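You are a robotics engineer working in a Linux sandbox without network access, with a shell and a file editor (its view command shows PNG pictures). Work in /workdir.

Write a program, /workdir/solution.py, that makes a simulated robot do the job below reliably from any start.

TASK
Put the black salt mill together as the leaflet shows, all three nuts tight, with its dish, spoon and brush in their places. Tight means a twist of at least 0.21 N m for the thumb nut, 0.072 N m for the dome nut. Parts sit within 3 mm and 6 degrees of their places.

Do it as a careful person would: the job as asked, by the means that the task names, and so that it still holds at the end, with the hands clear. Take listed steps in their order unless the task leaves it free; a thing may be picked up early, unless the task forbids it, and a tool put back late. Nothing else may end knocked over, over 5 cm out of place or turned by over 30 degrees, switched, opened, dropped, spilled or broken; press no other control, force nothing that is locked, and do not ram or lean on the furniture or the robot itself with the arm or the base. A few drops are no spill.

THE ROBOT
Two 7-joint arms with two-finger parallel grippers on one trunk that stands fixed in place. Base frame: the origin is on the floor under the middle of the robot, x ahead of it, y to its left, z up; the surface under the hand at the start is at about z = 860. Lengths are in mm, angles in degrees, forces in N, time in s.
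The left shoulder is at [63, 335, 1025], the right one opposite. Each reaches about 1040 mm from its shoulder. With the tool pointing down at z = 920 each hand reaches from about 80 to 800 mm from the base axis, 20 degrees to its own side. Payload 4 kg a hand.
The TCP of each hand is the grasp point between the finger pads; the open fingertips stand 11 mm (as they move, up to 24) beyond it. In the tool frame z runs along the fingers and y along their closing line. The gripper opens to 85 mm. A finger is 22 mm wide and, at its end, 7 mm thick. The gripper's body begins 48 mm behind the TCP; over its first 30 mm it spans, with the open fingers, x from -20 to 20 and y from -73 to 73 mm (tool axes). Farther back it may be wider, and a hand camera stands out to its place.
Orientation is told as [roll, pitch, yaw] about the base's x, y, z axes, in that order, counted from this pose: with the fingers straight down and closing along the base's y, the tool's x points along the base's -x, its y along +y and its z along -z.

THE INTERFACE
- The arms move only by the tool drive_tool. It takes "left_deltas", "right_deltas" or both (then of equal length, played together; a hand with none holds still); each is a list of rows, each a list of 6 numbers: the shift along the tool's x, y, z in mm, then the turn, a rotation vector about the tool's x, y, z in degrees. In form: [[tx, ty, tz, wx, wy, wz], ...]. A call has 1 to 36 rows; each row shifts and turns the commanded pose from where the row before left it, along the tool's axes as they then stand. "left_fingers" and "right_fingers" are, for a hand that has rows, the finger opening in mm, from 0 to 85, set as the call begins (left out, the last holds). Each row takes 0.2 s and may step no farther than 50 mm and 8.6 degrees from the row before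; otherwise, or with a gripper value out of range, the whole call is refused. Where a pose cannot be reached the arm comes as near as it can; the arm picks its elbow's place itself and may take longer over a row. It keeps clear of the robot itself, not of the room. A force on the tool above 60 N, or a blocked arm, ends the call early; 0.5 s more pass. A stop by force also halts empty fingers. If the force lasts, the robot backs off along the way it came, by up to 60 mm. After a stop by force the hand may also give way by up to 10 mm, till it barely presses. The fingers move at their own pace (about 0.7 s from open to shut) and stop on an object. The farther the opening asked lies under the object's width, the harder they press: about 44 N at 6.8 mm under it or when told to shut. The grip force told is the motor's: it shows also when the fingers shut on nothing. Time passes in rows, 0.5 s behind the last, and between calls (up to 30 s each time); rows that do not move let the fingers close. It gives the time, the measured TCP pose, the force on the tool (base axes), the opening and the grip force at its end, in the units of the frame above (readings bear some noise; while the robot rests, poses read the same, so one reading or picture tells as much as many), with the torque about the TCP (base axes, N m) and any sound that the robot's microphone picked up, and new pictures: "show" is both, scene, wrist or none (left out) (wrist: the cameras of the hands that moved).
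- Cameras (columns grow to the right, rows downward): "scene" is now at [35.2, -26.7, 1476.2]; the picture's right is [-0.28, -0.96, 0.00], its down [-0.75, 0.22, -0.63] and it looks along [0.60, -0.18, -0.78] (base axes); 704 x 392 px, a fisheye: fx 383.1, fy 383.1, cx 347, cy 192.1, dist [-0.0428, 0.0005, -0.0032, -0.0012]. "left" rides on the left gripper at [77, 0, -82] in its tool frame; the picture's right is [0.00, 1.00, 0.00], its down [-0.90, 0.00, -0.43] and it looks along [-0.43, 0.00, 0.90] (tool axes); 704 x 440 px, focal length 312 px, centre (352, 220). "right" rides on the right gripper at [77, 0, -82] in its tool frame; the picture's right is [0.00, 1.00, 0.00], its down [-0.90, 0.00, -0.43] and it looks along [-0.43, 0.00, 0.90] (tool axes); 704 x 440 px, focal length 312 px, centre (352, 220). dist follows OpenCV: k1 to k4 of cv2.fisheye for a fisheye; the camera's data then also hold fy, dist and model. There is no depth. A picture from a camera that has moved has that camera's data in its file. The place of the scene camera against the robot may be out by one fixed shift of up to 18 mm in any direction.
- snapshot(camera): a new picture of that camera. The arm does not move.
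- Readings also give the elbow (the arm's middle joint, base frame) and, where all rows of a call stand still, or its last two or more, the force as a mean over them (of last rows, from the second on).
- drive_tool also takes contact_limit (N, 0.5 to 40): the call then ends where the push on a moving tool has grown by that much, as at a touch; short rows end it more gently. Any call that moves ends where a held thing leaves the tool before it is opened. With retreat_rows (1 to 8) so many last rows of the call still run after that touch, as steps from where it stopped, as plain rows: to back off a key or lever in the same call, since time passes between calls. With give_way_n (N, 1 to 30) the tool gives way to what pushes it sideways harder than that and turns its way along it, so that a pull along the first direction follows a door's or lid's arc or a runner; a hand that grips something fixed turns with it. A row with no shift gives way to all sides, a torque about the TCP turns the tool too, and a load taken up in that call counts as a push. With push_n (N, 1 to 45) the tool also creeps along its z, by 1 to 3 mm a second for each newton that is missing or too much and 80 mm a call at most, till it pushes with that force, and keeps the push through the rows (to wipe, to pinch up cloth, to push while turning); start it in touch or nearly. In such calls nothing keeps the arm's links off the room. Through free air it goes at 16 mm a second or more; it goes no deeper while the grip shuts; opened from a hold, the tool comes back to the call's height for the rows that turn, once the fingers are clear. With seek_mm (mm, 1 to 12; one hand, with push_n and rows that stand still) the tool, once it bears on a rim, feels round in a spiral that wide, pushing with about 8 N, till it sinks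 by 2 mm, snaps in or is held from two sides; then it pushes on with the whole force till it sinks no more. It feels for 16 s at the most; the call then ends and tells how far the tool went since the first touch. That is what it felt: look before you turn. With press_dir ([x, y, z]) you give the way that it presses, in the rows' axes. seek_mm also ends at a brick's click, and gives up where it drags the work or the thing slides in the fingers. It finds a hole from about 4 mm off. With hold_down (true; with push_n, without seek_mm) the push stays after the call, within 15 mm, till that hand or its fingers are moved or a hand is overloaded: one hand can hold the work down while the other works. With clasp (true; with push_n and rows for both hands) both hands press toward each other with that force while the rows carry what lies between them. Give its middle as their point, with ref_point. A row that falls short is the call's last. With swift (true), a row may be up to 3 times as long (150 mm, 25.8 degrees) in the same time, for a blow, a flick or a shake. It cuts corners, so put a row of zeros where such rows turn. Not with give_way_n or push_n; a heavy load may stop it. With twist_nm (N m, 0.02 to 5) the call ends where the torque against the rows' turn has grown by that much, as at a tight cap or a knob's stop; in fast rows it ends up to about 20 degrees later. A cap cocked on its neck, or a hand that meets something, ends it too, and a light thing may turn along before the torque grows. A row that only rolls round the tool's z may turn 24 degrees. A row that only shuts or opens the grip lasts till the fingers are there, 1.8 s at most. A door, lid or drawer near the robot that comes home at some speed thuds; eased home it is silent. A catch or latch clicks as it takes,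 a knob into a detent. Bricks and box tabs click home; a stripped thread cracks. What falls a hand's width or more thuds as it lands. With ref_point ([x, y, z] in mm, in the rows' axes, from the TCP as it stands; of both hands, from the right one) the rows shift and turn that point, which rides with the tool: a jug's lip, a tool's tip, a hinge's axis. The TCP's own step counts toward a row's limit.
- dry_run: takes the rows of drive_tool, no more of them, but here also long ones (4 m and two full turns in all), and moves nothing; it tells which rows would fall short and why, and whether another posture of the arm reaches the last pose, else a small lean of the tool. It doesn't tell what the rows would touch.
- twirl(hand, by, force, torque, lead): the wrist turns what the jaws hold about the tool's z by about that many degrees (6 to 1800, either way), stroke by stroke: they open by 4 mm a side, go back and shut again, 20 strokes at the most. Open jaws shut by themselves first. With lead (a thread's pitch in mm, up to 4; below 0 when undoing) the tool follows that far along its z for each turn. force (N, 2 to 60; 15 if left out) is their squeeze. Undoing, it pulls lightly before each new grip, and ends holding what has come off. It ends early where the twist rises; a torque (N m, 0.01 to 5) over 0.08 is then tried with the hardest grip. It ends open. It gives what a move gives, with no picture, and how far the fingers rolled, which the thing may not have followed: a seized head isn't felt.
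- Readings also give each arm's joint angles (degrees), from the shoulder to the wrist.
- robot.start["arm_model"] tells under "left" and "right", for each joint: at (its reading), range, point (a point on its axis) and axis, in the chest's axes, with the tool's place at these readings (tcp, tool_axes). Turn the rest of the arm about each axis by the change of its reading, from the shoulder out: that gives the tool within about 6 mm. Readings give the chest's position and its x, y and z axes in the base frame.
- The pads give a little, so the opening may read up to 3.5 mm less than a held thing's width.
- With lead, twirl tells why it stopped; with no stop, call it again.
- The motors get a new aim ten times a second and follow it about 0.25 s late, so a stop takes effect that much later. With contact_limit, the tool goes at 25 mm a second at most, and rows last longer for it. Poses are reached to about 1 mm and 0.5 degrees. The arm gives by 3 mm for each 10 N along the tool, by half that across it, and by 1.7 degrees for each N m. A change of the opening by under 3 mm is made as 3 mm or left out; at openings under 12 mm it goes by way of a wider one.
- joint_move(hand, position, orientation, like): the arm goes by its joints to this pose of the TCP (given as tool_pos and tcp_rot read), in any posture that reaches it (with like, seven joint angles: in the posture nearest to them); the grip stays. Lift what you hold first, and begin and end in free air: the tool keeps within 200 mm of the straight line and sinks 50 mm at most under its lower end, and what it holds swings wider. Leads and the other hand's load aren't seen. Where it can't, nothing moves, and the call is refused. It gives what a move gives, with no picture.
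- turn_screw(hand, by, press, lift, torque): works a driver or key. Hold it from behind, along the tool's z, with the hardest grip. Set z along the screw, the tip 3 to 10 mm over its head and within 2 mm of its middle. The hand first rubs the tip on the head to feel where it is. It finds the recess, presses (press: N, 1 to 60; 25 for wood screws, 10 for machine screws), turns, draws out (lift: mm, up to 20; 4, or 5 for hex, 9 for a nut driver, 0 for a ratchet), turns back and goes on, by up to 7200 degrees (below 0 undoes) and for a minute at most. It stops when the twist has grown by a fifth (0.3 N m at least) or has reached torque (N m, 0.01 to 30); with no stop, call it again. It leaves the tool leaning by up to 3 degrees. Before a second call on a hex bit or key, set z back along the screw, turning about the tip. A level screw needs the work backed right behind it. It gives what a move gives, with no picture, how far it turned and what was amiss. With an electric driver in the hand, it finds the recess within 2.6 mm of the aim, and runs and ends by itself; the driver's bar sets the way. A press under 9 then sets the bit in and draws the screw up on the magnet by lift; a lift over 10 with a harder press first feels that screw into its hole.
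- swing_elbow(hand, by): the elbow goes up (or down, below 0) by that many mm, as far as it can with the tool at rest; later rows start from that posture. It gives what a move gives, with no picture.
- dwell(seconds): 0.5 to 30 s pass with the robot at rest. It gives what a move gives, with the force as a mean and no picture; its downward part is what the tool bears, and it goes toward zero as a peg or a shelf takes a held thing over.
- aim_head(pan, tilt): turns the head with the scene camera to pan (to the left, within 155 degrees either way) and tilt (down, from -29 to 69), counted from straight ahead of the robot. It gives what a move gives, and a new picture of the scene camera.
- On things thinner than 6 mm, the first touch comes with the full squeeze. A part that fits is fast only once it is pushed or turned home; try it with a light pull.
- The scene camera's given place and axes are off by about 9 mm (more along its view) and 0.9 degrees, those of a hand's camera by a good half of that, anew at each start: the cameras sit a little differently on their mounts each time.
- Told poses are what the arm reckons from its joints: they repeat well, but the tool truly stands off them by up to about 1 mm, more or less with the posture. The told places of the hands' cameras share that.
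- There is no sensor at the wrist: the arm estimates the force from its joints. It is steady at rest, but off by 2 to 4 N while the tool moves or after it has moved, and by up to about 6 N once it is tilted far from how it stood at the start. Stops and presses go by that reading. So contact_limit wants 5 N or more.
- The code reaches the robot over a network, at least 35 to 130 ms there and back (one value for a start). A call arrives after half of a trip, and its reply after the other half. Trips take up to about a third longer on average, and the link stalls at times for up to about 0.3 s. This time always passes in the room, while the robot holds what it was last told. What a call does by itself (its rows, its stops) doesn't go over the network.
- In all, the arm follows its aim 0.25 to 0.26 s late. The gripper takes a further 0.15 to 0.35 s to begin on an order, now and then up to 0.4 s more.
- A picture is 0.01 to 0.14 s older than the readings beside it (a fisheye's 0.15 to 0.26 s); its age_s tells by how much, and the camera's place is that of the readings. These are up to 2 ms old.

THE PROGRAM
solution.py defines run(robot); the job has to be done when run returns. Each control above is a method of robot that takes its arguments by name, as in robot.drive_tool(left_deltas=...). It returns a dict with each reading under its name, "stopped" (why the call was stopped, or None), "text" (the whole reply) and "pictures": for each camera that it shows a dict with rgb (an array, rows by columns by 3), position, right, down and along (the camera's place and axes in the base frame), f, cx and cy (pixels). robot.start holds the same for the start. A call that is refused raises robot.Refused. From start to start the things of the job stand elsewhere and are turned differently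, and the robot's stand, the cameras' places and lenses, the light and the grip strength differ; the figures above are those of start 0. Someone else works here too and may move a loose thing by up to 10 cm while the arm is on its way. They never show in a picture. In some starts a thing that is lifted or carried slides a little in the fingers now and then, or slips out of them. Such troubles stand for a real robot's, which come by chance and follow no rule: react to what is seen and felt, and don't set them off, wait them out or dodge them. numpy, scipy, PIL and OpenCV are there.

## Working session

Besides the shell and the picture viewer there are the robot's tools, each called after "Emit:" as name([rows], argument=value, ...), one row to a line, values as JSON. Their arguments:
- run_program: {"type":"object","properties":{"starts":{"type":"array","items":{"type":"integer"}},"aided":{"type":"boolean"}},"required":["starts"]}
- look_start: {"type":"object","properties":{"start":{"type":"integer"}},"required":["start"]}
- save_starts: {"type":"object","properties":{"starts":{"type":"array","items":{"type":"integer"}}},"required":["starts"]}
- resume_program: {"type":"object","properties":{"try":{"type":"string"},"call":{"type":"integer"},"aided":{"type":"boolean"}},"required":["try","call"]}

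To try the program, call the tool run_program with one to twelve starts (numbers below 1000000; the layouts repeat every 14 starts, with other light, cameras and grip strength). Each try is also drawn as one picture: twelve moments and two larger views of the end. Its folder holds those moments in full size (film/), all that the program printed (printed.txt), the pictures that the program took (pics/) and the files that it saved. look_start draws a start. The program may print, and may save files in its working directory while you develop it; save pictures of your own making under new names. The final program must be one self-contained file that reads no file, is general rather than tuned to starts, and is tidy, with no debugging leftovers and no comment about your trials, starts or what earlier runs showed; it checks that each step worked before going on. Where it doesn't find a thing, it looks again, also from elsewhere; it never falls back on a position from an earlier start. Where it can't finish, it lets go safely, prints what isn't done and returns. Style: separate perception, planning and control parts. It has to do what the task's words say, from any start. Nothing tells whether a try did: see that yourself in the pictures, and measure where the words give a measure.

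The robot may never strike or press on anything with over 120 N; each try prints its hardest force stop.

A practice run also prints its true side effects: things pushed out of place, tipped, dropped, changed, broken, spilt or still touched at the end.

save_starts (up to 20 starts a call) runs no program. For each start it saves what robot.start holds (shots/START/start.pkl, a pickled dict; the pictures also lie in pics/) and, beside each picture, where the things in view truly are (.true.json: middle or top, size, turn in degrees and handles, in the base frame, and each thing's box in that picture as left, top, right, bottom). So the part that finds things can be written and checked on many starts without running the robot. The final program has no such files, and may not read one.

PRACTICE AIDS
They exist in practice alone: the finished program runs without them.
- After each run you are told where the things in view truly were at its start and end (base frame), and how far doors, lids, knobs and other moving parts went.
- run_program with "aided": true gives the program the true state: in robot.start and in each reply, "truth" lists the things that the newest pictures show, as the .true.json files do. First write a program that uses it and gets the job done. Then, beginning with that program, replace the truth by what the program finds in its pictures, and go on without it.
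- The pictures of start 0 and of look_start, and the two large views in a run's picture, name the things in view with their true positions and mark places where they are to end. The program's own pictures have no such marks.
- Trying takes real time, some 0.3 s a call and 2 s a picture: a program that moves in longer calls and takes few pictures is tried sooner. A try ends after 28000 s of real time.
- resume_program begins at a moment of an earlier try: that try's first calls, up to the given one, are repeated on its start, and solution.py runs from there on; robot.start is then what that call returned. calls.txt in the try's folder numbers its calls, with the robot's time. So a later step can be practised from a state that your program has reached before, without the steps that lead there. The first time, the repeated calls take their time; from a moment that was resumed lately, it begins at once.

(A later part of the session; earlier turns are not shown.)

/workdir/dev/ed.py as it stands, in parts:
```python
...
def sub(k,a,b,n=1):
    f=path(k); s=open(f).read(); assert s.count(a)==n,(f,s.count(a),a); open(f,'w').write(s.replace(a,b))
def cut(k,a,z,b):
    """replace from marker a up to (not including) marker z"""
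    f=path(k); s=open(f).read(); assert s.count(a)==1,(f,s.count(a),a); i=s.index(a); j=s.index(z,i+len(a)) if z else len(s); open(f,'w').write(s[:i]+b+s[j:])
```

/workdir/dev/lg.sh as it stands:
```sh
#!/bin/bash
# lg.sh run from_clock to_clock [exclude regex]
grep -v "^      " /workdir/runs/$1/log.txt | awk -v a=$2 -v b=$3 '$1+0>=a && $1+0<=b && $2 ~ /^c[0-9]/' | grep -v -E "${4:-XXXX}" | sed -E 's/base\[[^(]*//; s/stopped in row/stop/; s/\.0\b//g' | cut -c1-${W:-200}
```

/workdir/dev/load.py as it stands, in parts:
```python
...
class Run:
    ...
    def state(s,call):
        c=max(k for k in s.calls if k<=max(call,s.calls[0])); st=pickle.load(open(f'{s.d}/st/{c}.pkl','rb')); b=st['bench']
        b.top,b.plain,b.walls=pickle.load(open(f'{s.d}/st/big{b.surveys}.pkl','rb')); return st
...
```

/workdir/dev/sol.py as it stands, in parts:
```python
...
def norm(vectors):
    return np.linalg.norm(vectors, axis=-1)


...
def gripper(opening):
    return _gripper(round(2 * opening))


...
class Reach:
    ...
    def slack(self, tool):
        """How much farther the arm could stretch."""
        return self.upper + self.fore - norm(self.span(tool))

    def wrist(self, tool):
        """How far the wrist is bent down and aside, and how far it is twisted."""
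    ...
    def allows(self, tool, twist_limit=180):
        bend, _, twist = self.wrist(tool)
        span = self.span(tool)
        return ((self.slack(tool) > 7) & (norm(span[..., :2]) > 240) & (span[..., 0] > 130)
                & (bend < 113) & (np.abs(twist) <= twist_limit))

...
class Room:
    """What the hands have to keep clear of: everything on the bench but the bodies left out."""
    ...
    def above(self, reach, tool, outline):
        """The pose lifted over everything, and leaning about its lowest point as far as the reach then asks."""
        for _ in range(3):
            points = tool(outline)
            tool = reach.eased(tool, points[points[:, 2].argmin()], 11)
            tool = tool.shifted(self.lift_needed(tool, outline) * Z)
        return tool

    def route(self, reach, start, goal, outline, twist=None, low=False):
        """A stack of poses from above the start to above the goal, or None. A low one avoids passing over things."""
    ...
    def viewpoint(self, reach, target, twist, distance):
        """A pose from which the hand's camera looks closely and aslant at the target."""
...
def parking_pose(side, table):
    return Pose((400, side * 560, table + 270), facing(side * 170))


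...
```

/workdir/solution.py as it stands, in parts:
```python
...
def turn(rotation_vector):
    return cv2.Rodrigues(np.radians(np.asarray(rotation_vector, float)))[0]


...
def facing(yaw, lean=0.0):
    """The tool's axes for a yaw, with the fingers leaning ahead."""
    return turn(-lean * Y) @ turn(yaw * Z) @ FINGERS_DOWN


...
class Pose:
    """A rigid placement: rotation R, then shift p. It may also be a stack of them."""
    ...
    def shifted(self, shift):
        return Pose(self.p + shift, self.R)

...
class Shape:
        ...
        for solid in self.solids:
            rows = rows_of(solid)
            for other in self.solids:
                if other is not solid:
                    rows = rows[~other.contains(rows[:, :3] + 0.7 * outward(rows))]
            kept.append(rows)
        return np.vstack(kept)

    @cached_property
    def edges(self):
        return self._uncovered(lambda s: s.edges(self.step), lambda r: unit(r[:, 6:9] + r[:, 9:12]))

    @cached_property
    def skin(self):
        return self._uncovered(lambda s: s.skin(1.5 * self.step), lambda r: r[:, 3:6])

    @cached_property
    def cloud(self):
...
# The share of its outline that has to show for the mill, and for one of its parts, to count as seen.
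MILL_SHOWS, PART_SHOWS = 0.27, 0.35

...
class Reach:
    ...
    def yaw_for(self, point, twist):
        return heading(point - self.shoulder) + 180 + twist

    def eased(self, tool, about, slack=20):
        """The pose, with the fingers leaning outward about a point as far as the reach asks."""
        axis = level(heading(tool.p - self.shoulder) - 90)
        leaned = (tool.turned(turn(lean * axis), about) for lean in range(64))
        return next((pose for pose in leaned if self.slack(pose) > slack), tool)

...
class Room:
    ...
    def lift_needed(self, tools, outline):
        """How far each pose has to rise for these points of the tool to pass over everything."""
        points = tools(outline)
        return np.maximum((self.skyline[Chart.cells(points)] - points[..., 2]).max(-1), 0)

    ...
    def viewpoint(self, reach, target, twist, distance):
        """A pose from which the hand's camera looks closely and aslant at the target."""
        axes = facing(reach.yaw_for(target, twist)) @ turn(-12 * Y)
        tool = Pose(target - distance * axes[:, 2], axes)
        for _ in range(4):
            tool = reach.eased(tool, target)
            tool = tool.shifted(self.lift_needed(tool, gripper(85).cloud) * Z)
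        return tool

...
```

Emit:
run_program(starts=[71,72,73,75,77,78,80,81,82,83], aided=true)

```text
start 71: the program ran to its end; ended at 2212 s after 1131 calls; force stops 0; side effects: none; picture: runs/023_start71/film.png
truly, at the start (base frame, mm): mill base middle [615.0, -24.0, 908.0], turned 104.0 degrees; small glass dish middle [439.0, 132.0, 895.0], turned -29.0 degrees; wooden pillar middle [566.0, 399.0, 871.0], turned -180.0 degrees; wooden pillar middle [528.0, 219.0, 904.0], turned 25.0 degrees; wooden bridge middle [696.0, 226.0, 884.0], turned -95.0 degrees; burr ring middle [673.0, -406.0, 878.0], turned -123.0 degrees; glass hopper middle [591.0, -282.0, 901.0], turned -88.0 degrees; hopper cover middle [443.0, -176.0, 886.0], turned -19.0 degrees; spacer ring middle [588.0, -225.0, 883.0], turned 147.0 degrees; iron crank middle [520.0, -250.0, 892.0], turned -79.0 degrees; wooden grip middle [660.0, -262.0, 894.0], turned -43.0 degrees; salt spoon middle [627.0, 318.0, 917.0], turned -95.0 degrees; burr brush middle [621.0, 253.0, 913.0], turned -95.0 degrees; thumb nut middle [436.0, 338.0, 875.0], turned 81.0 degrees; thumb nut middle [575.0, 204.0, 885.0], turned 82.0 degrees; dome nut middle [570.0, -367.0, 888.0], turned 174.0 degrees
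truly, at the end (base frame, mm): mill base middle [570.0, -27.0, 908.0], turned 100.0 degrees; small glass dish middle [579.0, -26.0, 892.0], turned -153.0 degrees; wooden pillar middle [567.0, 41.0, 900.0], turned -56.0 degrees; wooden bridge middle [579.0, -25.0, 932.0], turned 100.0 degrees; burr ring middle [580.0, -26.0, 937.0], turned 106.0 degrees; burr shaft middle [580.0, -26.0, 978.0], turned -176.0 degrees; glass hopper middle [579.0, -26.0, 961.0], turned -120.0 degrees; hopper cover middle [580.0, -26.0, 985.0], turned -38.0 degrees; spacer ring middle [580.0, -26.0, 999.0], turned 130.0 degrees; iron crank middle [575.0, 1.0, 1019.0], turned 99.0 degrees; wooden grip middle [571.0, 31.0, 1031.0], turned -136.0 degrees; salt spoon middle [534.0, -78.0, 927.0], turned 100.0 degrees; burr brush middle [518.0, 10.0, 923.0], turned -139.0 degrees; thumb nut middle [567.0, 42.0, 945.0], turned 37.0 degrees; thumb nut middle [591.0, -92.0, 945.0], turned 12.0 degrees; dome nut middle [580.0, -26.0, 1025.0], turned 135.0 degrees
The mill is put together.

start 72: the program ran to its end; ended at 2522 s after 1211 calls; force stops 0; side effects: none; picture: runs/023_start72/film.png
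truly, at the start (base frame, mm): mill base middle [588.0, -53.0, 908.0], turned 145.0 degrees; small glass dish middle [462.0, 385.0, 889.0], turned -80.0 degrees; wooden pillar middle [600.0, 132.0, 904.0], turned 89.0 degrees; wooden pillar middle [448.0, 306.0, 904.0], turned 148.0 degrees; wooden bridge middle [689.0, 219.0, 884.0], turned -97.0 degrees; burr ring middle [756.0, -371.0, 888.0], turned -115.0 degrees; burr shaft middle [709.0, -423.0, 913.0], turned -92.0 degrees; glass hopper middle [627.0, -330.0, 901.0], turned 31.0 degrees; hopper cover middle [488.0, -292.0, 886.0], turned -93.0 degrees; spacer ring middle [625.0, -401.0, 883.0], turned 27.0 degrees; iron crank middle [574.0, -231.0, 892.0], turned -66.0 degrees; wooden grip middle [533.0, -443.0, 894.0], turned -82.0 degrees; salt spoon middle [622.0, 313.0, 917.0], turned -97.0 degrees; burr brush middle [614.0, 249.0, 913.0], turned -97.0 degrees; thumb nut middle [546.0, 368.0, 872.0], turned 98.0 degrees; thumb nut middle [693.0, 376.0, 867.0], turned 68.0 degrees
truly, at the end (base frame, mm): mill base middle [588.0, -52.0, 908.0], turned 145.0 degrees; small glass dish middle [594.0, -45.0, 892.0], turned 154.0 degrees; wooden pillar middle [649.0, -85.0, 900.0], turned 67.0 degrees; wooden pillar middle [539.0, -5.0, 900.0], turned -150.0 degrees; wooden bridge middle [594.0, -45.0, 932.0], turned 144.0 degrees; burr ring middle [594.0, -45.0, 937.0], turned -164.0 degrees; glass hopper middle [593.0, -45.0, 961.0], turned 102.0 degrees; hopper cover middle [593.0, -45.0, 985.0], turned 6.0 degrees; spacer ring middle [593.0, -45.0, 999.0], turned 76.0 degrees; iron crank middle [571.0, -29.0, 1019.0], turned 146.0 degrees; wooden grip middle [546.0, -13.0, 1031.0], turned -48.0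 degrees; salt spoon middle [599.0, -115.0, 927.0], turned 145.0 degrees; burr brush middle [526.0, -63.0, 923.0], turned -71.0 degrees; thumb nut middle [649.0, -85.0, 945.0], turned -46.0 degrees; thumb nut middle [538.0, -6.0, 945.0], turned -67.0 degrees; dome nut middle [593.0, -44.0, 1025.0], turned -142.0 degrees
Trying again: the hopper is no longer where it was.
The mill is put together.

start 73: the program ran to its end; ended at 2437 s after 1243 calls; force stops 0; side effects: none; picture: runs/023_start73/film.png
truly, at the start (base frame, mm): mill base middle [672.0, -4.0, 908.0], turned -93.0 degrees; small glass dish middle [616.0, 153.0, 895.0], turned 175.0 degrees; wooden pillar middle [531.0, 412.0, 871.0], turned -174.0 degrees; wooden pillar middle [732.0, 112.0, 878.0], turned -177.0 degrees; wooden bridge middle [742.0, 310.0, 884.0], turned -99.0 degrees; burr ring middle [748.0, -181.0, 888.0], turned -101.0 degrees; burr shaft middle [735.0, -351.0, 913.0], turned -95.0 degrees; glass hopper middle [528.0, -372.0, 901.0], turned -165.0 degrees; hopper cover middle [715.0, -266.0, 886.0], turned 39.0 degrees; spacer ring middle [510.0, -193.0, 883.0], turned 140.0 degrees; iron crank middle [603.0, -256.0, 892.0], turned -96.0 degrees; wooden grip middle [613.0, -386.0, 894.0], turned 23.0 degrees; salt spoon middle [661.0, 341.0, 917.0], turned -87.0 degrees; burr brush middle [665.0, 276.0, 913.0], turned -87.0 degrees; thumb nut middle [571.0, 410.0, 867.0], turned -45.0 degrees; thumb nut middle [633.0, 227.0, 885.0], turned 80.0 degrees
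truly, at the end (base frame, mm): mill base middle [633.0, -28.0, 908.0], turned -91.0 degrees; small glass dish middle [625.0, -28.0, 892.0], turned 87.0 degrees; wooden pillar middle [623.0, -96.0, 900.0], turned 115.0 degrees; wooden pillar middle [624.0, 41.0, 900.0], turned 51.0 degrees; wooden bridge middle [623.0, -27.0, 932.0], turned 89.0 degrees; burr ring middle [623.0, -28.0, 937.0], turned -36.0 degrees; glass hopper middle [623.0, -27.0, 961.0], turned -150.0 degrees; hopper cover middle [623.0, -28.0, 985.0], turned 121.0 degrees; spacer ring middle [623.0, -28.0, 999.0], turned -152.0 degrees; iron crank middle [623.0, -55.0, 1019.0], turned -91.0 degrees; wooden grip middle [623.0, -85.0, 1031.0], turned -69.0 degrees; salt spoon middle [679.0, 17.0, 927.0], turned -90.0 degrees; burr brush middle [677.0, -73.0, 923.0], turned -91.0 degrees; thumb nut middle [623.0, -95.0, 945.0], turned -60.0 degrees; thumb nut middle [624.0, 41.0, 945.0], turned 73.0 degrees; dome nut middle [623.0, -28.0, 1025.0], turned 59.0 degrees
The pillar slid in the fingers.
Trying again: the thumb nut slipped out of the fingers.
The mill is put together.

start 75: the program ran to its end; ended at 2784 s after 1408 calls; force stops 0; side effects: none; picture: runs/023_start75/film.png
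truly, at the start (base frame, mm): mill base middle [549.0, -41.0, 908.0], turned -155.0 degrees; small glass dish middle [455.0, 277.0, 896.0], turned -164.0 degrees; wooden pillar middle [481.0, 384.0, 871.0], turned -6.0 degrees; wooden pillar middle [464.0, 194.0, 904.0], turned -102.0 degrees; wooden bridge middle [702.0, 242.0, 884.0], turned -88.0 degrees; burr ring middle [471.0, -211.0, 870.0], turned -91.0 degrees; burr shaft middle [748.0, -448.0, 907.0], turned -55.0 degrees; glass hopper middle [733.0, -266.0, 901.0], turned 157.0 degrees; hopper cover middle [588.0, -235.0, 886.0], turned -66.0 degrees; spacer ring middle [553.0, -360.0, 883.0], turned 177.0 degrees; iron crank middle [516.0, -439.0, 892.0], turned -50.0 degrees; wooden grip middle [756.0, -396.0, 894.0], turned 126.0 degrees; salt spoon middle [622.0, 325.0, 917.0], turned -88.0 degrees; burr brush middle [623.0, 260.0, 913.0], turned -88.0 degrees; thumb nut middle [515.0, 107.0, 872.0], turned 144.0 degrees; thumb nut middle [683.0, 88.0, 867.0], turned 46.0 degrees
truly, at the end (base frame, mm): mill base middle [549.0, -41.0, 908.0], turned -155.0 degrees; small glass dish middle [545.0, -34.0, 892.0], turned 122.0 degrees; wooden pillar middle [484.0, -63.0, 900.0], turned -52.0 degrees; wooden bridge middle [545.0, -33.0, 932.0], turned 26.0 degrees; burr ring middle [546.0, -33.0, 937.0], turned 133.0 degrees; burr shaft middle [546.0, -34.0, 978.0], turned 112.0 degrees; glass hopper middle [546.0, -33.0, 961.0], turned 158.0 degrees; hopper cover middle [546.0, -33.0, 985.0], turned -109.0 degrees; spacer ring middle [546.0, -33.0, 999.0], turned -103.0 degrees; iron crank middle [521.0, -46.0, 1019.0], turned -153.0 degrees; wooden grip middle [495.0, -60.0, 1031.0], turned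 9.0 degrees; salt spoon middle [609.0, -63.0, 927.0], turned -154.0 degrees; burr brush middle [528.0, -101.0, 923.0], turned 10.0 degrees; thumb nut middle [606.0, -4.0, 945.0], turned 146.0 degrees; thumb nut middle [483.0, -62.0, 945.0], turned 11.0 degrees; dome nut middle [546.0, -34.0, 1025.0], turned -3.0 degrees
truly, parts that move: cauldron handle turns from 0 (shut) to 207 (open) degrees: -0 at the start, -0 to -0 on the way, -0 at the end
Trying again: the pillar slipped out of the fingers.
Trying again: the pillar slipped out of the fingers.
Trying again: the pillar slipped out of the fingers.
The burr ring slid in the fingers.
The dome nut slid in the fingers.
Trying again: the brush slipped out of the fingers.
Trying again: the left hand finds no way there.
The mill is put together.

start 77: the program ran to its end; ended at 2451 s after 1308 calls; force stops 0; side effects: none; picture: runs/023_start77/film.png
truly, at the start (base frame, mm): mill base middle [565.0, -88.0, 908.0], turned 54.0 degrees; small glass dish middle [554.0, 107.0, 895.0], turned -98.0 degrees; wooden pillar middle [431.0, 317.0, 904.0], turned 112.0 degrees; wooden pillar middle [682.0, 53.0, 871.0], turned 174.0 degrees; wooden bridge middle [683.0, 205.0, 884.0], turned -90.0 degrees; burr ring middle [714.0, -314.0, 888.0], turned 32.0 degrees; burr shaft middle [605.0, -581.0, 870.0], turned -7.0 degrees; glass hopper middle [486.0, -268.0, 901.0], turned -140.0 degrees; hopper cover middle [596.0, -367.0, 886.0], turned -95.0 degrees; iron crank middle [756.0, -424.0, 885.0], turned 137.0 degrees; wooden grip middle [659.0, -205.0, 876.0], turned 70.0 degrees; salt spoon middle [605.0, 289.0, 917.0], turned -90.0 degrees; burr brush middle [605.0, 224.0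, 913.0], turned -90.0 degrees; thumb nut middle [557.0, 272.0, 885.0], turned -153.0 degrees; thumb nut middle [560.0, 217.0, 885.0], turned 90.0 degrees; dome nut middle [647.0, -429.0, 888.0], turned -36.0 degrees
truly, at the end (base frame, mm): mill base middle [565.0, -88.0, 908.0], turned 54.0 degrees; small glass dish middle [573.0, -93.0, 892.0], turned 170.0 degrees; wooden pillar middle [532.0, -148.0, 900.0], turned 94.0 degrees; wooden bridge middle [572.0, -94.0, 932.0], turned -126.0 degrees; burr ring middle [573.0, -94.0, 937.0], turned 133.0 degrees; glass hopper middle [573.0, -94.0, 961.0], turned -19.0 degrees; hopper cover middle [573.0, -95.0, 985.0], turned -48.0 degrees; spacer ring middle [573.0, -95.0, 999.0], turned 33.0 degrees; iron crank middle [590.0, -73.0, 1019.0], turned 53.0 degrees; wooden grip middle [607.0, -49.0, 1031.0], turned -142.0 degrees; salt spoon middle [501.0, -97.0, 927.0], turned 53.0 degrees; burr brush middle [555.0, -25.0, 923.0], turned -120.0 degrees; thumb nut middle [532.0, -148.0, 945.0], turned 178.0 degrees; thumb nut middle [612.0, -39.0, 945.0], turned -10.0 degrees; dome nut middle [573.0, -95.0, 1025.0], turned 130.0 degrees; mill burr board middle [594.0, -371.0, 869.0], turned -96.0 degrees
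Trying again: the mill is no longer where it was.
The mill is put together.

start 78: the program ran to its end; ended at 2304 s after 1172 calls; force stops 0; side effects: none; picture: runs/023_start78/film.png
truly, at the start (base frame, mm): mill base middle [608.0, 45.0, 908.0], turned -176.0 degrees; small glass dish middle [581.0, 297.0, 895.0], turned -168.0 degrees; wooden pillar middle [485.0, 306.0, 904.0], turned -21.0 degrees; wooden pillar middle [546.0, 404.0, 904.0], turned -131.0 degrees; wooden bridge middle [702.0, 300.0, 884.0], turned -92.0 degrees; burr ring middle [648.0, -160.0, 888.0], turned -86.0 degrees; burr shaft middle [679.0, -282.0, 913.0], turned -88.0 degrees; glass hopper middle [470.0, -213.0, 901.0], turned 84.0 degrees; hopper cover middle [541.0, -149.0, 886.0], turned -77.0 degrees; spacer ring middle [721.0, -204.0, 883.0], turned -59.0 degrees; iron crank middle [543.0, -298.0, 892.0], turned 154.0 degrees; wooden grip middle [533.0, -243.0, 894.0], turned -179.0 degrees; salt spoon middle [615.0, 472.0, 917.0], turned -90.0 degrees; burr brush middle [615.0, 407.0, 913.0], turned -90.0 degrees; thumb nut middle [504.0, 542.0, 867.0], turned -165.0 degrees; thumb nut middle [429.0, 306.0, 874.0], turned 155.0 degrees
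truly, at the end (base frame, mm): mill base middle [567.0, 49.0, 908.0], turned -177.0 degrees; small glass dish middle [567.0, 57.0, 892.0], turned -137.0 degrees; wooden pillar middle [499.0, 54.0, 900.0], turned -175.0 degrees; wooden bridge middle [567.0, 58.0, 932.0], turned 3.0 degrees; burr ring middle [566.0, 59.0, 937.0], turned -88.0 degrees; burr shaft middle [567.0, 59.0, 978.0], turned -91.0 degrees; glass hopper middle [567.0, 58.0, 961.0], turned 159.0 degrees; hopper cover middle [567.0, 59.0, 985.0], turned -119.0 degrees; spacer ring middle [566.0, 59.0, 999.0], turned -38.0 degrees; iron crank middle [539.0, 57.0, 1019.0], turned -176.0 degrees; wooden grip middle [510.0, 55.0, 1031.0], turned 132.0 degrees; salt spoon middle [614.0, 7.0, 927.0], turned -177.0 degrees; burr brush middle [524.0, 1.0, 923.0], turned -76.0 degrees; thumb nut middle [634.0, 62.0, 945.0], turned -52.0 degrees; thumb nut middle [498.0, 54.0, 945.0], turned 114.0 degrees; dome nut middle [567.0, 59.0, 1025.0], turned -107.0 degrees
Trying again: the spacer slipped out of the fingers.
The mill is put together.

start 80: the program ran to its end; ended at 2203 s after 1041 calls; force stops 0; side effects: none; picture: runs/023_start80/film.png
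truly, at the start (base frame, mm): mill base middle [624.0, -59.0, 908.0], turned -44.0 degrees; small glass dish middle [623.0, 146.0, 895.0], turned 108.0 degrees; wooden pillar middle [511.0, 204.0, 904.0], turned 107.0 degrees; wooden pillar middle [481.0, 285.0, 904.0], turned -98.0 degrees; wooden bridge middle [722.0, 258.0, 884.0], turned -89.0 degrees; burr ring middle [794.0, -255.0, 888.0], turned 13.0 degrees; glass hopper middle [693.0, -344.0, 901.0], turned -94.0 degrees; hopper cover middle [770.0, -349.0, 886.0], turned 100.0 degrees; spacer ring middle [585.0, -380.0, 883.0], turned -169.0 degrees; iron crank middle [502.0, -310.0, 868.0], turned 93.0 degrees; wooden grip middle [581.0, -419.0, 894.0], turned -26.0 degrees; salt spoon middle [642.0, 341.0, 917.0], turned -89.0 degrees; burr brush middle [644.0, 276.0, 913.0], turned -89.0 degrees; thumb nut middle [659.0, 221.0, 885.0], turned -148.0 degrees; thumb nut middle [486.0, 347.0, 885.0], turned -36.0 degrees; dome nut middle [644.0, -454.0, 888.0], turned -32.0 degrees
truly, at the end (base frame, mm): mill base middle [624.0, -59.0, 908.0], turned -44.0 degrees; small glass dish middle [618.0, -66.0, 892.0], turned 134.0 degrees; wooden pillar middle [568.0, -19.0, 900.0], turned 169.0 degrees; wooden bridge middle [618.0, -65.0, 932.0], turned 136.0 degrees; burr ring middle [618.0, -66.0, 937.0], turned 56.0 degrees; glass hopper middle [617.0, -65.0, 961.0], turned -21.0 degrees; hopper cover middle [618.0, -66.0, 985.0], turned 172.0 degrees; spacer ring middle [618.0, -66.0, 999.0], turned -176.0 degrees; iron crank middle [638.0, -85.0, 1019.0], turned -44.0 degrees; wooden grip middle [660.0, -105.0, 1031.0], turned 158.0 degrees; salt spoon middle [622.0, 5.0, 927.0], turned -44.0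 degrees; burr brush middle [687.0, -57.0, 923.0], turned -162.0 degrees; thumb nut middle [568.0, -19.0, 945.0], turned -80.0 degrees; thumb nut middle [667.0, -113.0, 945.0], turned -43.0 degrees; dome nut middle [618.0, -66.0, 1025.0], turned 143.0 degrees; mill burr board middle [678.0, -344.0, 869.0], turned -96.0 degrees
The mill is put together.

start 81: the program ran to its end; ended at 2271 s after 1113 calls; force stops 0; side effects: none; picture: runs/023_start81/film.png
truly, at the start (base frame, mm): mill base middle [555.0, -45.0, 908.0], turned -27.0 degrees; small glass dish middle [617.0, 124.0, 895.0], turned -86.0 degrees; wooden pillar middle [546.0, 153.0, 904.0], turned -159.0 degrees; wooden pillar middle [600.0, 186.0, 904.0], turned -55.0 degrees; wooden bridge middle [687.0, 229.0, 884.0], turned -87.0 degrees; burr ring middle [737.0, -340.0, 888.0], turned 70.0 degrees; burr shaft middle [733.0, -421.0, 913.0], turned -91.0 degrees; glass hopper middle [762.0, -270.0, 901.0], turned 20.0 degrees; hopper cover middle [640.0, -319.0, 886.0], turned 34.0 degrees; spacer ring middle [523.0, -384.0, 883.0], turned -64.0 degrees; iron crank middle [522.0, -321.0, 892.0], turned -33.0 degrees; wooden grip middle [502.0, -247.0, 894.0], turned 10.0 degrees; salt spoon middle [605.0, 310.0, 917.0], turned -87.0 degrees; burr brush middle [608.0, 245.0, 913.0], turned -87.0 degrees; thumb nut middle [435.0, 230.0, 885.0], turned 148.0 degrees; thumb nut middle [419.0, 70.0, 867.0], turned 122.0 degrees
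truly, at the end (base frame, mm): mill base middle [555.0, -45.0, 908.0], turned -27.0 degrees; small glass dish middle [552.0, -53.0, 892.0], turned -38.0 degrees; wooden pillar middle [491.0, -22.0, 900.0], turned -179.0 degrees; wooden bridge middle [552.0, -53.0, 932.0], turned -27.0 degrees; burr ring middle [552.0, -52.0, 937.0], turned 30.0 degrees; burr shaft middle [553.0, -52.0, 978.0], turned -122.0 degrees; glass hopper middle [552.0, -52.0, 961.0], turned 93.0 degrees; hopper cover middle [552.0, -52.0, 985.0], turned 103.0 degrees; spacer ring middle [553.0, -52.0, 999.0], turned 37.0 degrees; iron crank middle [577.0, -65.0, 1019.0], turned -27.0 degrees; wooden grip middle [603.0, -78.0, 1031.0], turned -9.0 degrees; salt spoon middle [536.0, 16.0, 927.0], turned -28.0 degrees; burr brush middle [616.0, -25.0, 923.0], turned -161.0 degrees; thumb nut middle [491.0, -21.0, 945.0], turned 92.0 degrees; thumb nut middle [612.0, -84.0, 945.0], turned -172.0 degrees; dome nut middle [553.0, -52.0, 1025.0], turned 178.0 degrees
The mill is put together.

start 82: the program ran to its end; ended at 2227 s after 1172 calls; force stops 0; side effects: none; picture: runs/023_start82/film.png
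truly, at the start (base frame, mm): mill base middle [564.0, 83.0, 908.0], turned 174.0 degrees; small glass dish middle [436.0, 476.0, 890.0], turned -3.0 degrees; wooden pillar middle [559.0, 189.0, 871.0], turned -176.0 degrees; wooden pillar middle [481.0, 364.0, 904.0], turned -153.0 degrees; wooden bridge middle [687.0, 371.0, 884.0], turned -83.0 degrees; burr ring middle [766.0, -219.0, 888.0], turned 146.0 degrees; burr shaft middle [730.0, -308.0, 913.0], turned -85.0 degrees; glass hopper middle [457.0, -146.0, 891.0], turned -150.0 degrees; hopper cover middle [537.0, -287.0, 886.0], turned -4.0 degrees; spacer ring middle [670.0, -192.0, 883.0], turned 113.0 degrees; iron crank middle [630.0, -154.0, 892.0], turned -5.0 degrees; wooden grip middle [528.0, -204.0, 894.0], turned 93.0 degrees; salt spoon middle [599.0, 447.0, 917.0], turned -83.0 degrees; burr brush middle [607.0, 382.0, 913.0], turned -83.0 degrees; thumb nut middle [436.0, 250.0, 872.0], turned -110.0 degrees; thumb nut middle [423.0, 355.0, 872.0], turned 18.0 degrees
truly, at the end (base frame, mm): mill base middle [564.0, 83.0, 908.0], turned 174.0 degrees; small glass dish middle [565.0, 92.0, 892.0], turned -178.0 degrees; wooden pillar middle [497.0, 99.0, 900.0], turned 63.0 degrees; wooden bridge middle [565.0, 91.0, 932.0], turned -7.0 degrees; burr ring middle [565.0, 91.0, 937.0], turned 118.0 degrees; glass hopper middle [566.0, 92.0, 961.0], turned -43.0 degrees; hopper cover middle [565.0, 91.0, 985.0], turned -27.0 degrees; spacer ring middle [565.0, 91.0, 999.0], turned 90.0 degrees; iron crank middle [538.0, 94.0, 1019.0], turned 174.0 degrees; wooden grip middle [508.0, 97.0, 1031.0], turned -25.0 degrees; salt spoon middle [604.0, 33.0, 927.0], turned 174.0 degrees;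 burr brush middle [514.0, 43.0, 923.0], turned -54.0 degrees; thumb nut middle [497.0, 99.0, 945.0], turned 69.0 degrees; thumb nut middle [632.0, 84.0, 945.0], turned -151.0 degrees; dome nut middle [565.0, 91.0, 1025.0], turned 163.0 degrees; mill frame board middle [579.0, 359.0, 869.0], turned -83.0 degrees
The mill is put together.

start 83: the program ran to its end; ended at 2343 s after 1185 calls; force stops 0; side effects: none; picture: runs/023_start83/film.png
truly, at the start (base frame, mm): mill base middle [641.0, 8.0, 908.0], turned -119.0 degrees; small glass dish middle [658.0, 203.0, 895.0], turned -92.0 degrees; wooden pillar middle [586.0, 283.0, 904.0], turned -89.0 degrees; wooden pillar middle [504.0, 363.0, 904.0], turned 140.0 degrees; wooden bridge middle [769.0, 396.0, 883.0], turned 68.0 degrees; burr ring middle [790.0, -209.0, 888.0], turned 179.0 degrees; burr shaft middle [708.0, -476.0, 870.0], turned -2.0 degrees; glass hopper middle [834.0, -106.0, 885.0], turned 178.0 degrees; hopper cover middle [596.0, -305.0, 886.0], turned 161.0 degrees; spacer ring middle [768.0, -302.0, 883.0], turned 43.0 degrees; iron crank middle [645.0, -197.0, 892.0], turned -177.0 degrees; wooden grip middle [678.0, -344.0, 894.0], turned -121.0 degrees; salt spoon middle [673.0, 357.0, 917.0], turned -92.0 degrees; burr brush middle [671.0, 292.0, 913.0], turned -92.0 degrees; thumb nut middle [606.0, 434.0, 867.0], turned 165.0 degrees; thumb nut middle [539.0, 271.0, 885.0], turned -81.0 degrees
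truly, at the end (base frame, mm): mill base middle [597.0, 12.0, 908.0], turned -123.0 degrees; small glass dish middle [590.0, 16.0, 892.0], turned -19.0 degrees; wooden pillar middle [553.0, -41.0, 900.0], turned 163.0 degrees; wooden bridge middle [590.0, 17.0, 932.0], turned 57.0 degrees; burr ring middle [591.0, 17.0, 937.0], turned 140.0 degrees; burr shaft middle [591.0, 17.0, 978.0], turned -128.0 degrees; glass hopper middle [591.0, 18.0, 961.0], turned 95.0 degrees; hopper cover middle [591.0, 17.0, 985.0], turned 120.0 degrees; spacer ring middle [591.0, 17.0, 999.0], turned 103.0 degrees; iron crank middle [576.0, -6.0, 1019.0], turned -123.0 degrees; wooden grip middle [560.0, -31.0, 1031.0], turned -30.0 degrees; salt spoon middle [660.0, 25.0, 927.0], turned -123.0 degrees; burr brush middle [610.0, -50.0, 923.0], turned -161.0 degrees; thumb nut middle [552.0, -40.0, 945.0], turned -91.0 degrees; thumb nut middle [627.0, 73.0, 945.0], turned -90.0 degrees; dome nut middle [591.0, 17.0, 1025.0], turned -168.0 degrees
The mill is put together.
```

```bash
cd /workdir; grep -B14 -A3 "MISHAP" runs/023_start77/log.txt | grep -v "^      " | cut -c1-170; echo; grep -E "PLAN pillar|MISHAP|SEARCH|PLAN brush|NO ROUTE|dry|relaxed|DRAG" runs/023_start75/log.txt | cut -c1-220; export OMP_NUM_THREADS=1; cat dev/t23.py | head -30
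```

```text
2258 c1193 p256 MISHAP the mill is no longer where it was
2286 c1201 p258   mill 0.3 [-0.64 0.54 -0]
2286 c1201 p258   over 0.53 [-0.57 0.13 0.9] 0.66 [-0.1 -0.02 -0.87]
2286 c1201 p258 DONE spoon[500.2 -97.2 928.1] t0 y52.9 s0.51 (true d[1.0 0 -1.0] t0 y53.0)

281 c216 p51 PLAN pillar left w22.6 g1.7 | [463 195 938] l5 w[52 -2 -29] o16 c0.3 | [605 -3 934] l5 w[73 -2 -18] o16 c0.3 ->tilt0
297 c229 p54 MISHAP the pillar slipped out of the fingers
314 c245 p58 SEARCH [464.8 193.5 973.6] pillar[481.0 383.4 871.8] t92 s0.64 (true d[0 1.0 -1.0] t90) pillar[504.0 180.2 888.6] t90 s0.83 (true d[0 1.0 0] t90)
330 c258 p61 PLAN pillar left w22.6 g1.7 | [484 410 888] l-25 w[64 -21 69] o16 c1.7 | [574 419 913] l65 w[97 -52 -86] o16 c6.7 ->tilt0
349 c271 p64 MISHAP the pillar slipped out of the fingers
365 c287 p68 SEARCH [481.4 384.6 946.7] pillar[504.0 180.2 888.6] t90 s0.83 (true d[0 1.0 0] t90) pillar[484.4 411.6 870.6] t90 s0.65 (true d[-0 0 0] t90)
380 c300 p71 PLAN pillar left w22.6 g1.7 | [528 174 906] l-20 w[88 -1 5] o16 c1.3 | [547 169 930] l70 w[104 54 85] o16 c7.1 ->tilt0
400 c314 p74 MISHAP the pillar slipped out of the fingers
417 c330 p78 SEARCH [530.5 181.3 973.5] pillar[484.4 411.6 870.6] t90 s0.65 (true d[-0 0 0] t90) pillar[518.6 226.7 888.6] t90 s0.78 (true d[-1.0 0 0] t90)
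433 c343 p81 PLAN pillar left w22.6 g1.7 | [486 437 888] l-20 w[62 -17 69] o16 c1.3 | [574 420 911] l70 w[103 -54 -85] o16 c7.1 ->tilt0
480 c376 p88 PLAN pillar left w22.6 g1.7 | [575 401 920] l5 w[56 -1 -15] o16 c0.3 | [605 -3 934] l5 w[73 -2 -18] o16 c0.3 ->tilt0
540 c419 p98 PLAN pillar left w22.6 g2.1 | [495 210 906] l30 w[29 28 59] o16 c2.2 | [505 216 933] l-60 w[104 40 -78] o16 c6.8 ->tilt0
587 c452 p105 PLAN pillar left w22.6 g1.7 | [505 234 938] l-0 w[60 0 21] o16 c0.0 | [484 -63 935] l-0 w[72 0 -7] o16 c0.0 ->tilt0
2495 c1225 p265 PLAN brush left w17.6 g2.0 | [623 259 969] l5 w[72 4 58] o16 c0.3 | [527 -101 980] l5 w[80 -2 -21] o16 c0.3 ->tilt0
2513 c1239 p268 MISHAP the brush slipped out of the fingers
2531 c1255 p272 SEARCH [521.7 146.7 996.5] brush[549.2 61.8 873.6] t97 s0.60 (true d[1.0 0 0] t97)
2538 c1259 p273 NO ROUTE left False [558.5 61.6 1073.8] [48.7 39.9 27.4 57.8 -5.3 87.5 82.4]
2546 c1264 p273   relaxed left [-27.4 12.9 9.4 76.4 -2.2 90.7 46.7] | off[0 0 0] F[1.5 -2.1 0.6] w85.1 
2546 c1264 p273 NO ROUTE left False [558.5 61.6 1073.8] [-27.4 12.9 9.4 76.4 -2.2 90.7 46.7]
2546 c1264 p273 MISHAP the left hand finds no way there
2571 c1280 p276 PLAN brush right w17.6 g3.4 | [502 83 888] l-32 w[52 -31 115] o16 c4.1 | [626 240 963] l65 w[32 59 32] o16 c6.6 ->tilt0
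2634 c1317 p283 PLAN brush left w17.6 g2.0 | [621 258 971] l5 w[69 3 29] o16 c0.3 | [527 -101 980] l5 w[80 -2 -21] o16 c0.3 ->tilt0
from load import *
for name in sys.argv[1:]:
    r=Run(name); out=[]
    conf=[(c,p,l) for c,p,l in r.lines('CONFIRM') if ' nut True' in l]
    for c2,p2,l2 in r.lines('TIGHT'):
        c,p,l=[x for x in conf if x[0]<c2][-1]
        kind='dome nut' if 'dome' in l else 'thumb nut'; at=np.array(l.split('[')[1].split(']')[0].split(),float)
        def yaw(p,kind):
            for q in (p,p-1):
                T=[t for t in r.meta[q][7] if NAMES[t['name']]==kind and norm(at-t['centre'])<40]
                if T: return T[0]['yaw']
            return np.nan
        d=yaw(p,kind)-yaw(p2,kind)
        if kind=='dome nut': d-=yaw(p,'crank')-yaw(p2,'crank')
        out.append(f"{kind[0]} {wrap(d):.0f}")
    print(name,out,[l.split()[4:6] for c,p,l in r.lines('gripped')][:0])
```

```bash
cd /workdir && W=170 dev/lg.sh 023_start77 2040 2460 | cut -c1-130; for r in runs/02[013]_*; do echo -n "$(basename $r): "; grep "  mill" $r/log.txt | awk '{print $5}' | sort -n | head -5 | tr '\n' ' '; echo; done
```

```text
2041 c1022 p217   mill 0.44 [-0.37 0.11 -0]
2041 c1022 p217   over 0.62 [-0.06 0.02 0.47] 1 [0.02 -0.02 -0.27]
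2041 c1022 p217 DONE grip[560.2 -39.4 1032.5] t0 s0.62 (true d[-1 0 -2] t0)
2050 c1030 p219   mill 0.46 [0.67 -0.16 0]
2050 c1030 p219 POINT -90 138
2065 c1037 p220   mill 0.51 [-1.6 0.68 0]
2077 c1039 p220   twirl 138 None [571.9 -94.9 1043.1] 138 | off[0 0 0] F[1.6 -1.7 -0.2] w32.6 
2088 c1048 p222   mill 0.38 [-0.61 0.58 -0]
2088 c1048 p222 POINT -90 1.2
2110 c1063 p225   recognise spoon[606 289 918.2] t0 y-89.9 s0.63 (true d[-1 -0 -1] t0 y-90)
2110 c1063 p225 LOCATE spoon spoon[605.7 288.8 918] t0 y-89.9 s0.78 (true d[-1 0 -1] t0 y-90) spoon[606 289 918.2] t0 y-89.9 s0.63
2110 c1064 p225 PLAN spoon left w4.3 g1.6 | [607 289 969] l0 w[74 0 94] o16 c0.8 | [500 -97 979] l-0 w[84 0 -82] o9 c0.8 ->tilt0
2127 c1068 p226   pre [0.45 -0.1 0] 0.44 0.63
2128 c1070 p227   pre [0.24 0.25 -0] 0.42 0.63
2133 c1073 p227   gripped 4.1 4.3 | off[0.23 0.07 0.26] F[-1.2 0.8 0.7] w4.1 
2133 c1074 p228   taken hold-plan[-0.62 0.29 0.35] [0.13 0.13 0]
2144 c1079 p229   slide 0.39 0.38 0.43 False
2144 c1079 p229   mill 0.41 [1.2 -0.59 0]
2144 c1079 p229   hover (true d[-0 0 -1] t0 y54) | off[0.13 0.08 -0.35] F[-0.7 1.3 -0.1] w4.1 
2146 c1081 p230   slide 0.45 0.45 0.24 False
2146 c1081 p230   mill 0.37 [-0.39 0.47 0]
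2146 c1081 p230   hover (true d[0 -0 -1] t0 y54) | off[0.19 0.23 -0.11] F[0.4 1.6 0.6] w4.1 
2151 c1083 p230   down -0.42 [0.85 0.14 -0.42] | off[0.93 -0.08 0] F[-0.4 1.8 1.5] w4.1 stop 14 (left hand
2164 c1094 p232   mill 0.27 [0.55 -0.45 -0]
2258 c1193 p256 SURVEY 860.6 [] 
2258 c1193 p256 MISHAP the mill is no longer where it was
2286 c1201 p258   mill 0.3 [-0.64 0.54 -0]
2286 c1201 p258   over 0.53 [-0.57 0.13 0.9] 0.66 [-0.1 -0.02 -0.87]
2286 c1201 p258 DONE spoon[500.2 -97.2 928.1] t0 y52.9 s0.51 (true d[1 0 -1] t0 y53)
2307 c1216 p261   recognise brush[606.2 224.2 914.2] t0 s0.67 (true d[-1 -0 -1] t0)
2307 c1216 p261 LOCATE brush brush[605.5 224.1 914.3] t0 s0.72 (true d[-1 -0 -1] t0) brush[606.2 224.2 914.2] t0 s0.67 (true d[-1 
2307 c1217 p261 PLAN brush left w17.6 g2 | [606 224 970] l-0 w[75 0 -39] o16 c0 | [554 -25 980] l0 w[83 0 -45] o16 c0 ->tilt0
2316 c1221 p262   pre [-0.51 0.11 -0] 0.4 0.67
2317 c1223 p263   pre [-0.39 -0.1 0] 0.4 0.67
2321 c1226 p263   gripped 17.7 17.6 | off[-0.1 -0.17 0.13] F[-1.3 0.5 1.4] w17.7 
2321 c1227 p264   taken hold-plan[-0.07 -0.07 -0.13] [0.11 0.1 0]
2328 c1232 p265   slide 0.47 0.47 0.05 False
2328 c1232 p265   mill 0.42 [1.9 -1 -0]
2328 c1232 p265   hover (true d[-1 1 -1] t0 y54) | off[-0.37 0.16 0.33] F[-2.1 0.6 0.5] w17.7 
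2331 c1234 p266   slide 0.45 0.45 0.04 False
2331 c1234 p266   mill 0.37 [-0.26 0.29 -0]
2331 c1234 p266   hover (true d[-1 0 -1] t0 y54) | off[0.11 -0.15 0.37] F[-2.5 2.7 0.7] w17.7 
2335 c1236 p266   down -0.36 [0.1 -0.71 -0.36] | off[0.1 -0.46 3.6] F[-2.8 2.3 5.6] w17.7 
2347 c1247 p268   mill 0.33 [0 -0.2 -0]
2347 c1247 p268   over 0.42 [-0.31 -0.1 -0.18] 0.33 [0.03 0.08 0.25]
2347 c1247 p268 DONE brush[556.1 -25.7 924.3] t0 s0.42 (true d[-1 1 -1] t0)
2357 c1255 p270   mill 0.42 [0.21 -0.32 0]
2357 c1255 p270 POINT 0 -89
2371 c1262 p271   mill 0.47 [-1.5 1.2 0]
2395 c1264 p271   twirl 271 None [572.2 -94.4 1043.6] 271 | off[0 0 0] F[0.5 -1.5 -2.3] w32.3 
2406 c1273 p273   mill 0.38 [-0.71 0.01 -0]
2406 c1273 p273 POINT 0 -0.28
2416 c1281 p275   mill 0.39 [0.18 0.32 -0]
2416 c1281 p275   over 0.6 [0.18 0.3 1.2] 0.73 [-0.21 -0.18 -0.9]
2416 c1281 p275 DONE grip[606.6 -48.6 1032.7] t0 s0.60 (true d[0 -0 -2] t0)
2426 c1289 p277   mill 0.32 [-0.25 -0.69 -0]
2426 c1289 p277   over 0.57 [-0.77 0.14 0.56] 0.11 [0.03 0.13 -0.93]
2426 c1289 p277 DONE spoon[500 -97.3 928.1] t0 y52.1 s0.55 (true d[1 0 -1] t0 y53)
2435 c1297 p279   mill 0.36 [0.04 0.27 -0]
2435 c1297 p279   over 0.38 [0.02 0.92 0.09] 1.9 [-0.19 -0.18 -0.73]
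2435 c1297 p279 DONE brush[554 -24.3 924.3] t0 s0.33 (true d[1 -1 -1] t0)
2444 c1305 p281   mill 0.37 [0.01 0.15 -0]
2444 c1305 p281 POINT 0 -0.27
2451 c1308 p281 END real 4329.8 137.3 544
020_start28: 0.33 0.41 0.41 0.41 0.43 
020_start34: 0.36 0.36 0.37 0.39 0.4 
020_start35: 0.32 0.35 0.35 0.37 0.38 
020_start36: 0.18 0.28 0.3 0.3 0.31 
020_start38: 0.31 0.33 0.34 0.34 0.36 
020_start40: 0.37 0.39 0.39 0.39 0.39 
020_start41: 0.4 0.41 0.44 0.44 0.46 
020_start43: 0.05 0.32 0.35 0.36 0.38 
021_start44: 0.33 0.37 0.37 0.4 0.41 
021_start45: 0.33 0.39 0.39 0.39 0.41 
021_start46: 0.34 0.36 0.36 0.37 0.37 
021_start47: 0.36 0.36 0.39 0.39 0.39 
021_start50: 0.14 0.2 0.35 0.37 0.4 
021_start51: 0.32 0.37 0.37 0.38 0.38 
021_start53: 0.39 0.41 0.41 0.42 0.42 
021_start55: 0.41 0.41 0.43 0.43 0.44 
021_start57: 0.36 0.41 0.41 0.42 0.44 
021_start69: 0.33 0.37 0.38 0.38 0.39 
023_start71: 0.32 0.35 0.36 0.36 0.37 
023_start72: 0.35 0.35 0.36 0.36 0.37 
023_start73: 0.28 0.31 0.32 0.36 0.37 
023_start75: 0.38 0.4 0.42 0.42 0.43 
023_start77: 0.27 0.3 0.32 0.33 0.36 
023_start78: 0.42 0.43 0.43 0.46 0.47 
023_start80: 0.36 0.4 0.41 0.44 0.45 
023_start81: 0.31 0.34 0.35 0.38 0.39 
023_start82: 0.32 0.32 0.33 0.33 0.34 
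023_start83: 0.39 0.4 0.41 0.41 0.42 
```

```bash
cd /workdir/dev && export OMP_NUM_THREADS=1 OPENBLAS_NUM_THREADS=1; for r in ../runs/02[013]_*; do grep -A1 "  over" $r/log.txt | awk '$4=="over"{s=$5} $4=="DONE"{print s,$5}' | sed 's/\[.*//' ; done | sort -n | head -12 | tr '\n' ';'; cat > t45.py <<'E'
from load import *
r=Run('023_start75'); s=r.state(1255); B=s['bench']; b=next(b for b in B.loose if b.kind=='brush'); room=Room(B); R=REACH[0]; o=gripper(85).cloud
for tw in (-120,-100,-80,-20,0,20,80,100,120):
    v=room.viewpoint(R,b.middle,tw,60); a=room.above(R,v,o); print(tw,v.p,R.wrist(v),R.slack(v).round(),R.allows(v),R.allows(a),bool(room.route(R,parking_pose(1,860),v,o)))
bad=0;n=0
for x in range(380,860,40):
  row=''
  for y in range(-600,601,40):
    p=np.array([x,y,875.]); R=min(REACH,key=lambda R:norm(R.shoulder-p))
    k=sum(not R.allows(room.above(R,room.viewpoint(R,p,tw,60),o)) for tw in (-120,-100,-80,-20,0,20,80,100,120)); row+=str(k) if k else '.'
  print(x,row)
E
python3 t45.py
```

```text
0.35 brush;0.37 brush;0.37 brush;0.37 brush;0.37 spoon;0.38 brush;0.39 brush;0.39 grip;0.4 brush;0.4 brush;0.4 brush;0.4 dish;-120 [ 538.56   55.34 1071.48] [  82.5    11.06 -122.86] 106.0 True True True
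-100 [ 541.42   52.08 1020.21] [  80.75   11.99 -102.34] 110.0 True True True
-80 [ 545.22   50.   1017.57] [ 87.71  11.43 -83.08] 88.0 True True True
-20 [ 551.32   55.86 1074.94] [111.45   3.66 -22.56] 27.0 True True True
0 [ 554.     59.19 1074.95] [113.1   0.   -0. ] 23.0 False False False
20 [ 558.48   61.57 1073.81] [114.36  -3.64  22.85] 20.0 False False False
80 [557.03  71.55 958.22] [ 78.19 -11.43  81.39] 113.0 True True True
100 [553.23  73.63 955.93] [ 70.49 -11.99 100.63] 138.0 True True True
120 [548.95  74.29 955.93] [ 63.42 -11.06 120.  ] 162.0 True True True
380 ...............................
420 ...............................
460 ...............................
500 ...............1...............
540 ..............1.13.............
580 ...............................
620 ...............................
660 ...............................
700 ...............................
740 ...............................
780 ...............................
820 ...............................
```

```bash
cd /workdir/dev && export OMP_NUM_THREADS=1 OPENBLAS_NUM_THREADS=1; cat > e1.py <<'E'
from ed import *
cut('40','''        axes = facing(reach.yaw_for(target, twist)) @ turn(-12 * Y)''','''    @cached_property
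    def spare''','''        for slant in (12, 4, -4):
            axes = facing(reach.yaw_for(target, twist)) @ turn(-slant * Y)
            tool = Pose(target - distance * axes[:, 2], axes)
            for _ in range(4):
                tool = reach.eased(tool, target)
                tool = tool.shifted(self.lift_needed(tool, gripper(85).cloud) * Z)
            if reach.allows(tool):
                break
        return tool

''')
sub('39','MILL_SHOWS, PART_SHOWS = 0.27, 0.35','MILL_SHOWS, PART_SHOWS = 0.25, 0.34')
E
python3 e1.py; ./build.sh; python3 t45.py | tail -12 | head -6; cd ..; dev/build.sh final; python3 dev/lint.py | grep -v "unread attr"; cat src/00_head.py; grep -n "DEV\|truth\|open(" solution.py | head; awk 'length>120' solution.py | wc -l; cp solution.py dev/final_v1.py
```

```text
380 ...............................
420 ...............................
460 ...............................
500 ...............................
540 ...............................
580 ...............................
2803 lines
"""Puts the black salt mill together as its leaflet shows.

The file has five parts: geometry and shapes, perception, planning, control,
and the job that ties them together. Lengths are in mm, angles in degrees.
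"""

import itertools
from collections import Counter
from contextlib import contextmanager, suppress
from dataclasses import dataclass, field
from functools import cached_property, lru_cache

import cv2
import numpy as np
from scipy import ndimage
from scipy.spatial import cKDTree
from scipy.spatial.transform import Rotation

2012:    def ways_into_open(self):
2043:        for shift, (_, reach, tool) in itertools.product(self.ways_into_open()[:40], poses[:20]):
0
```

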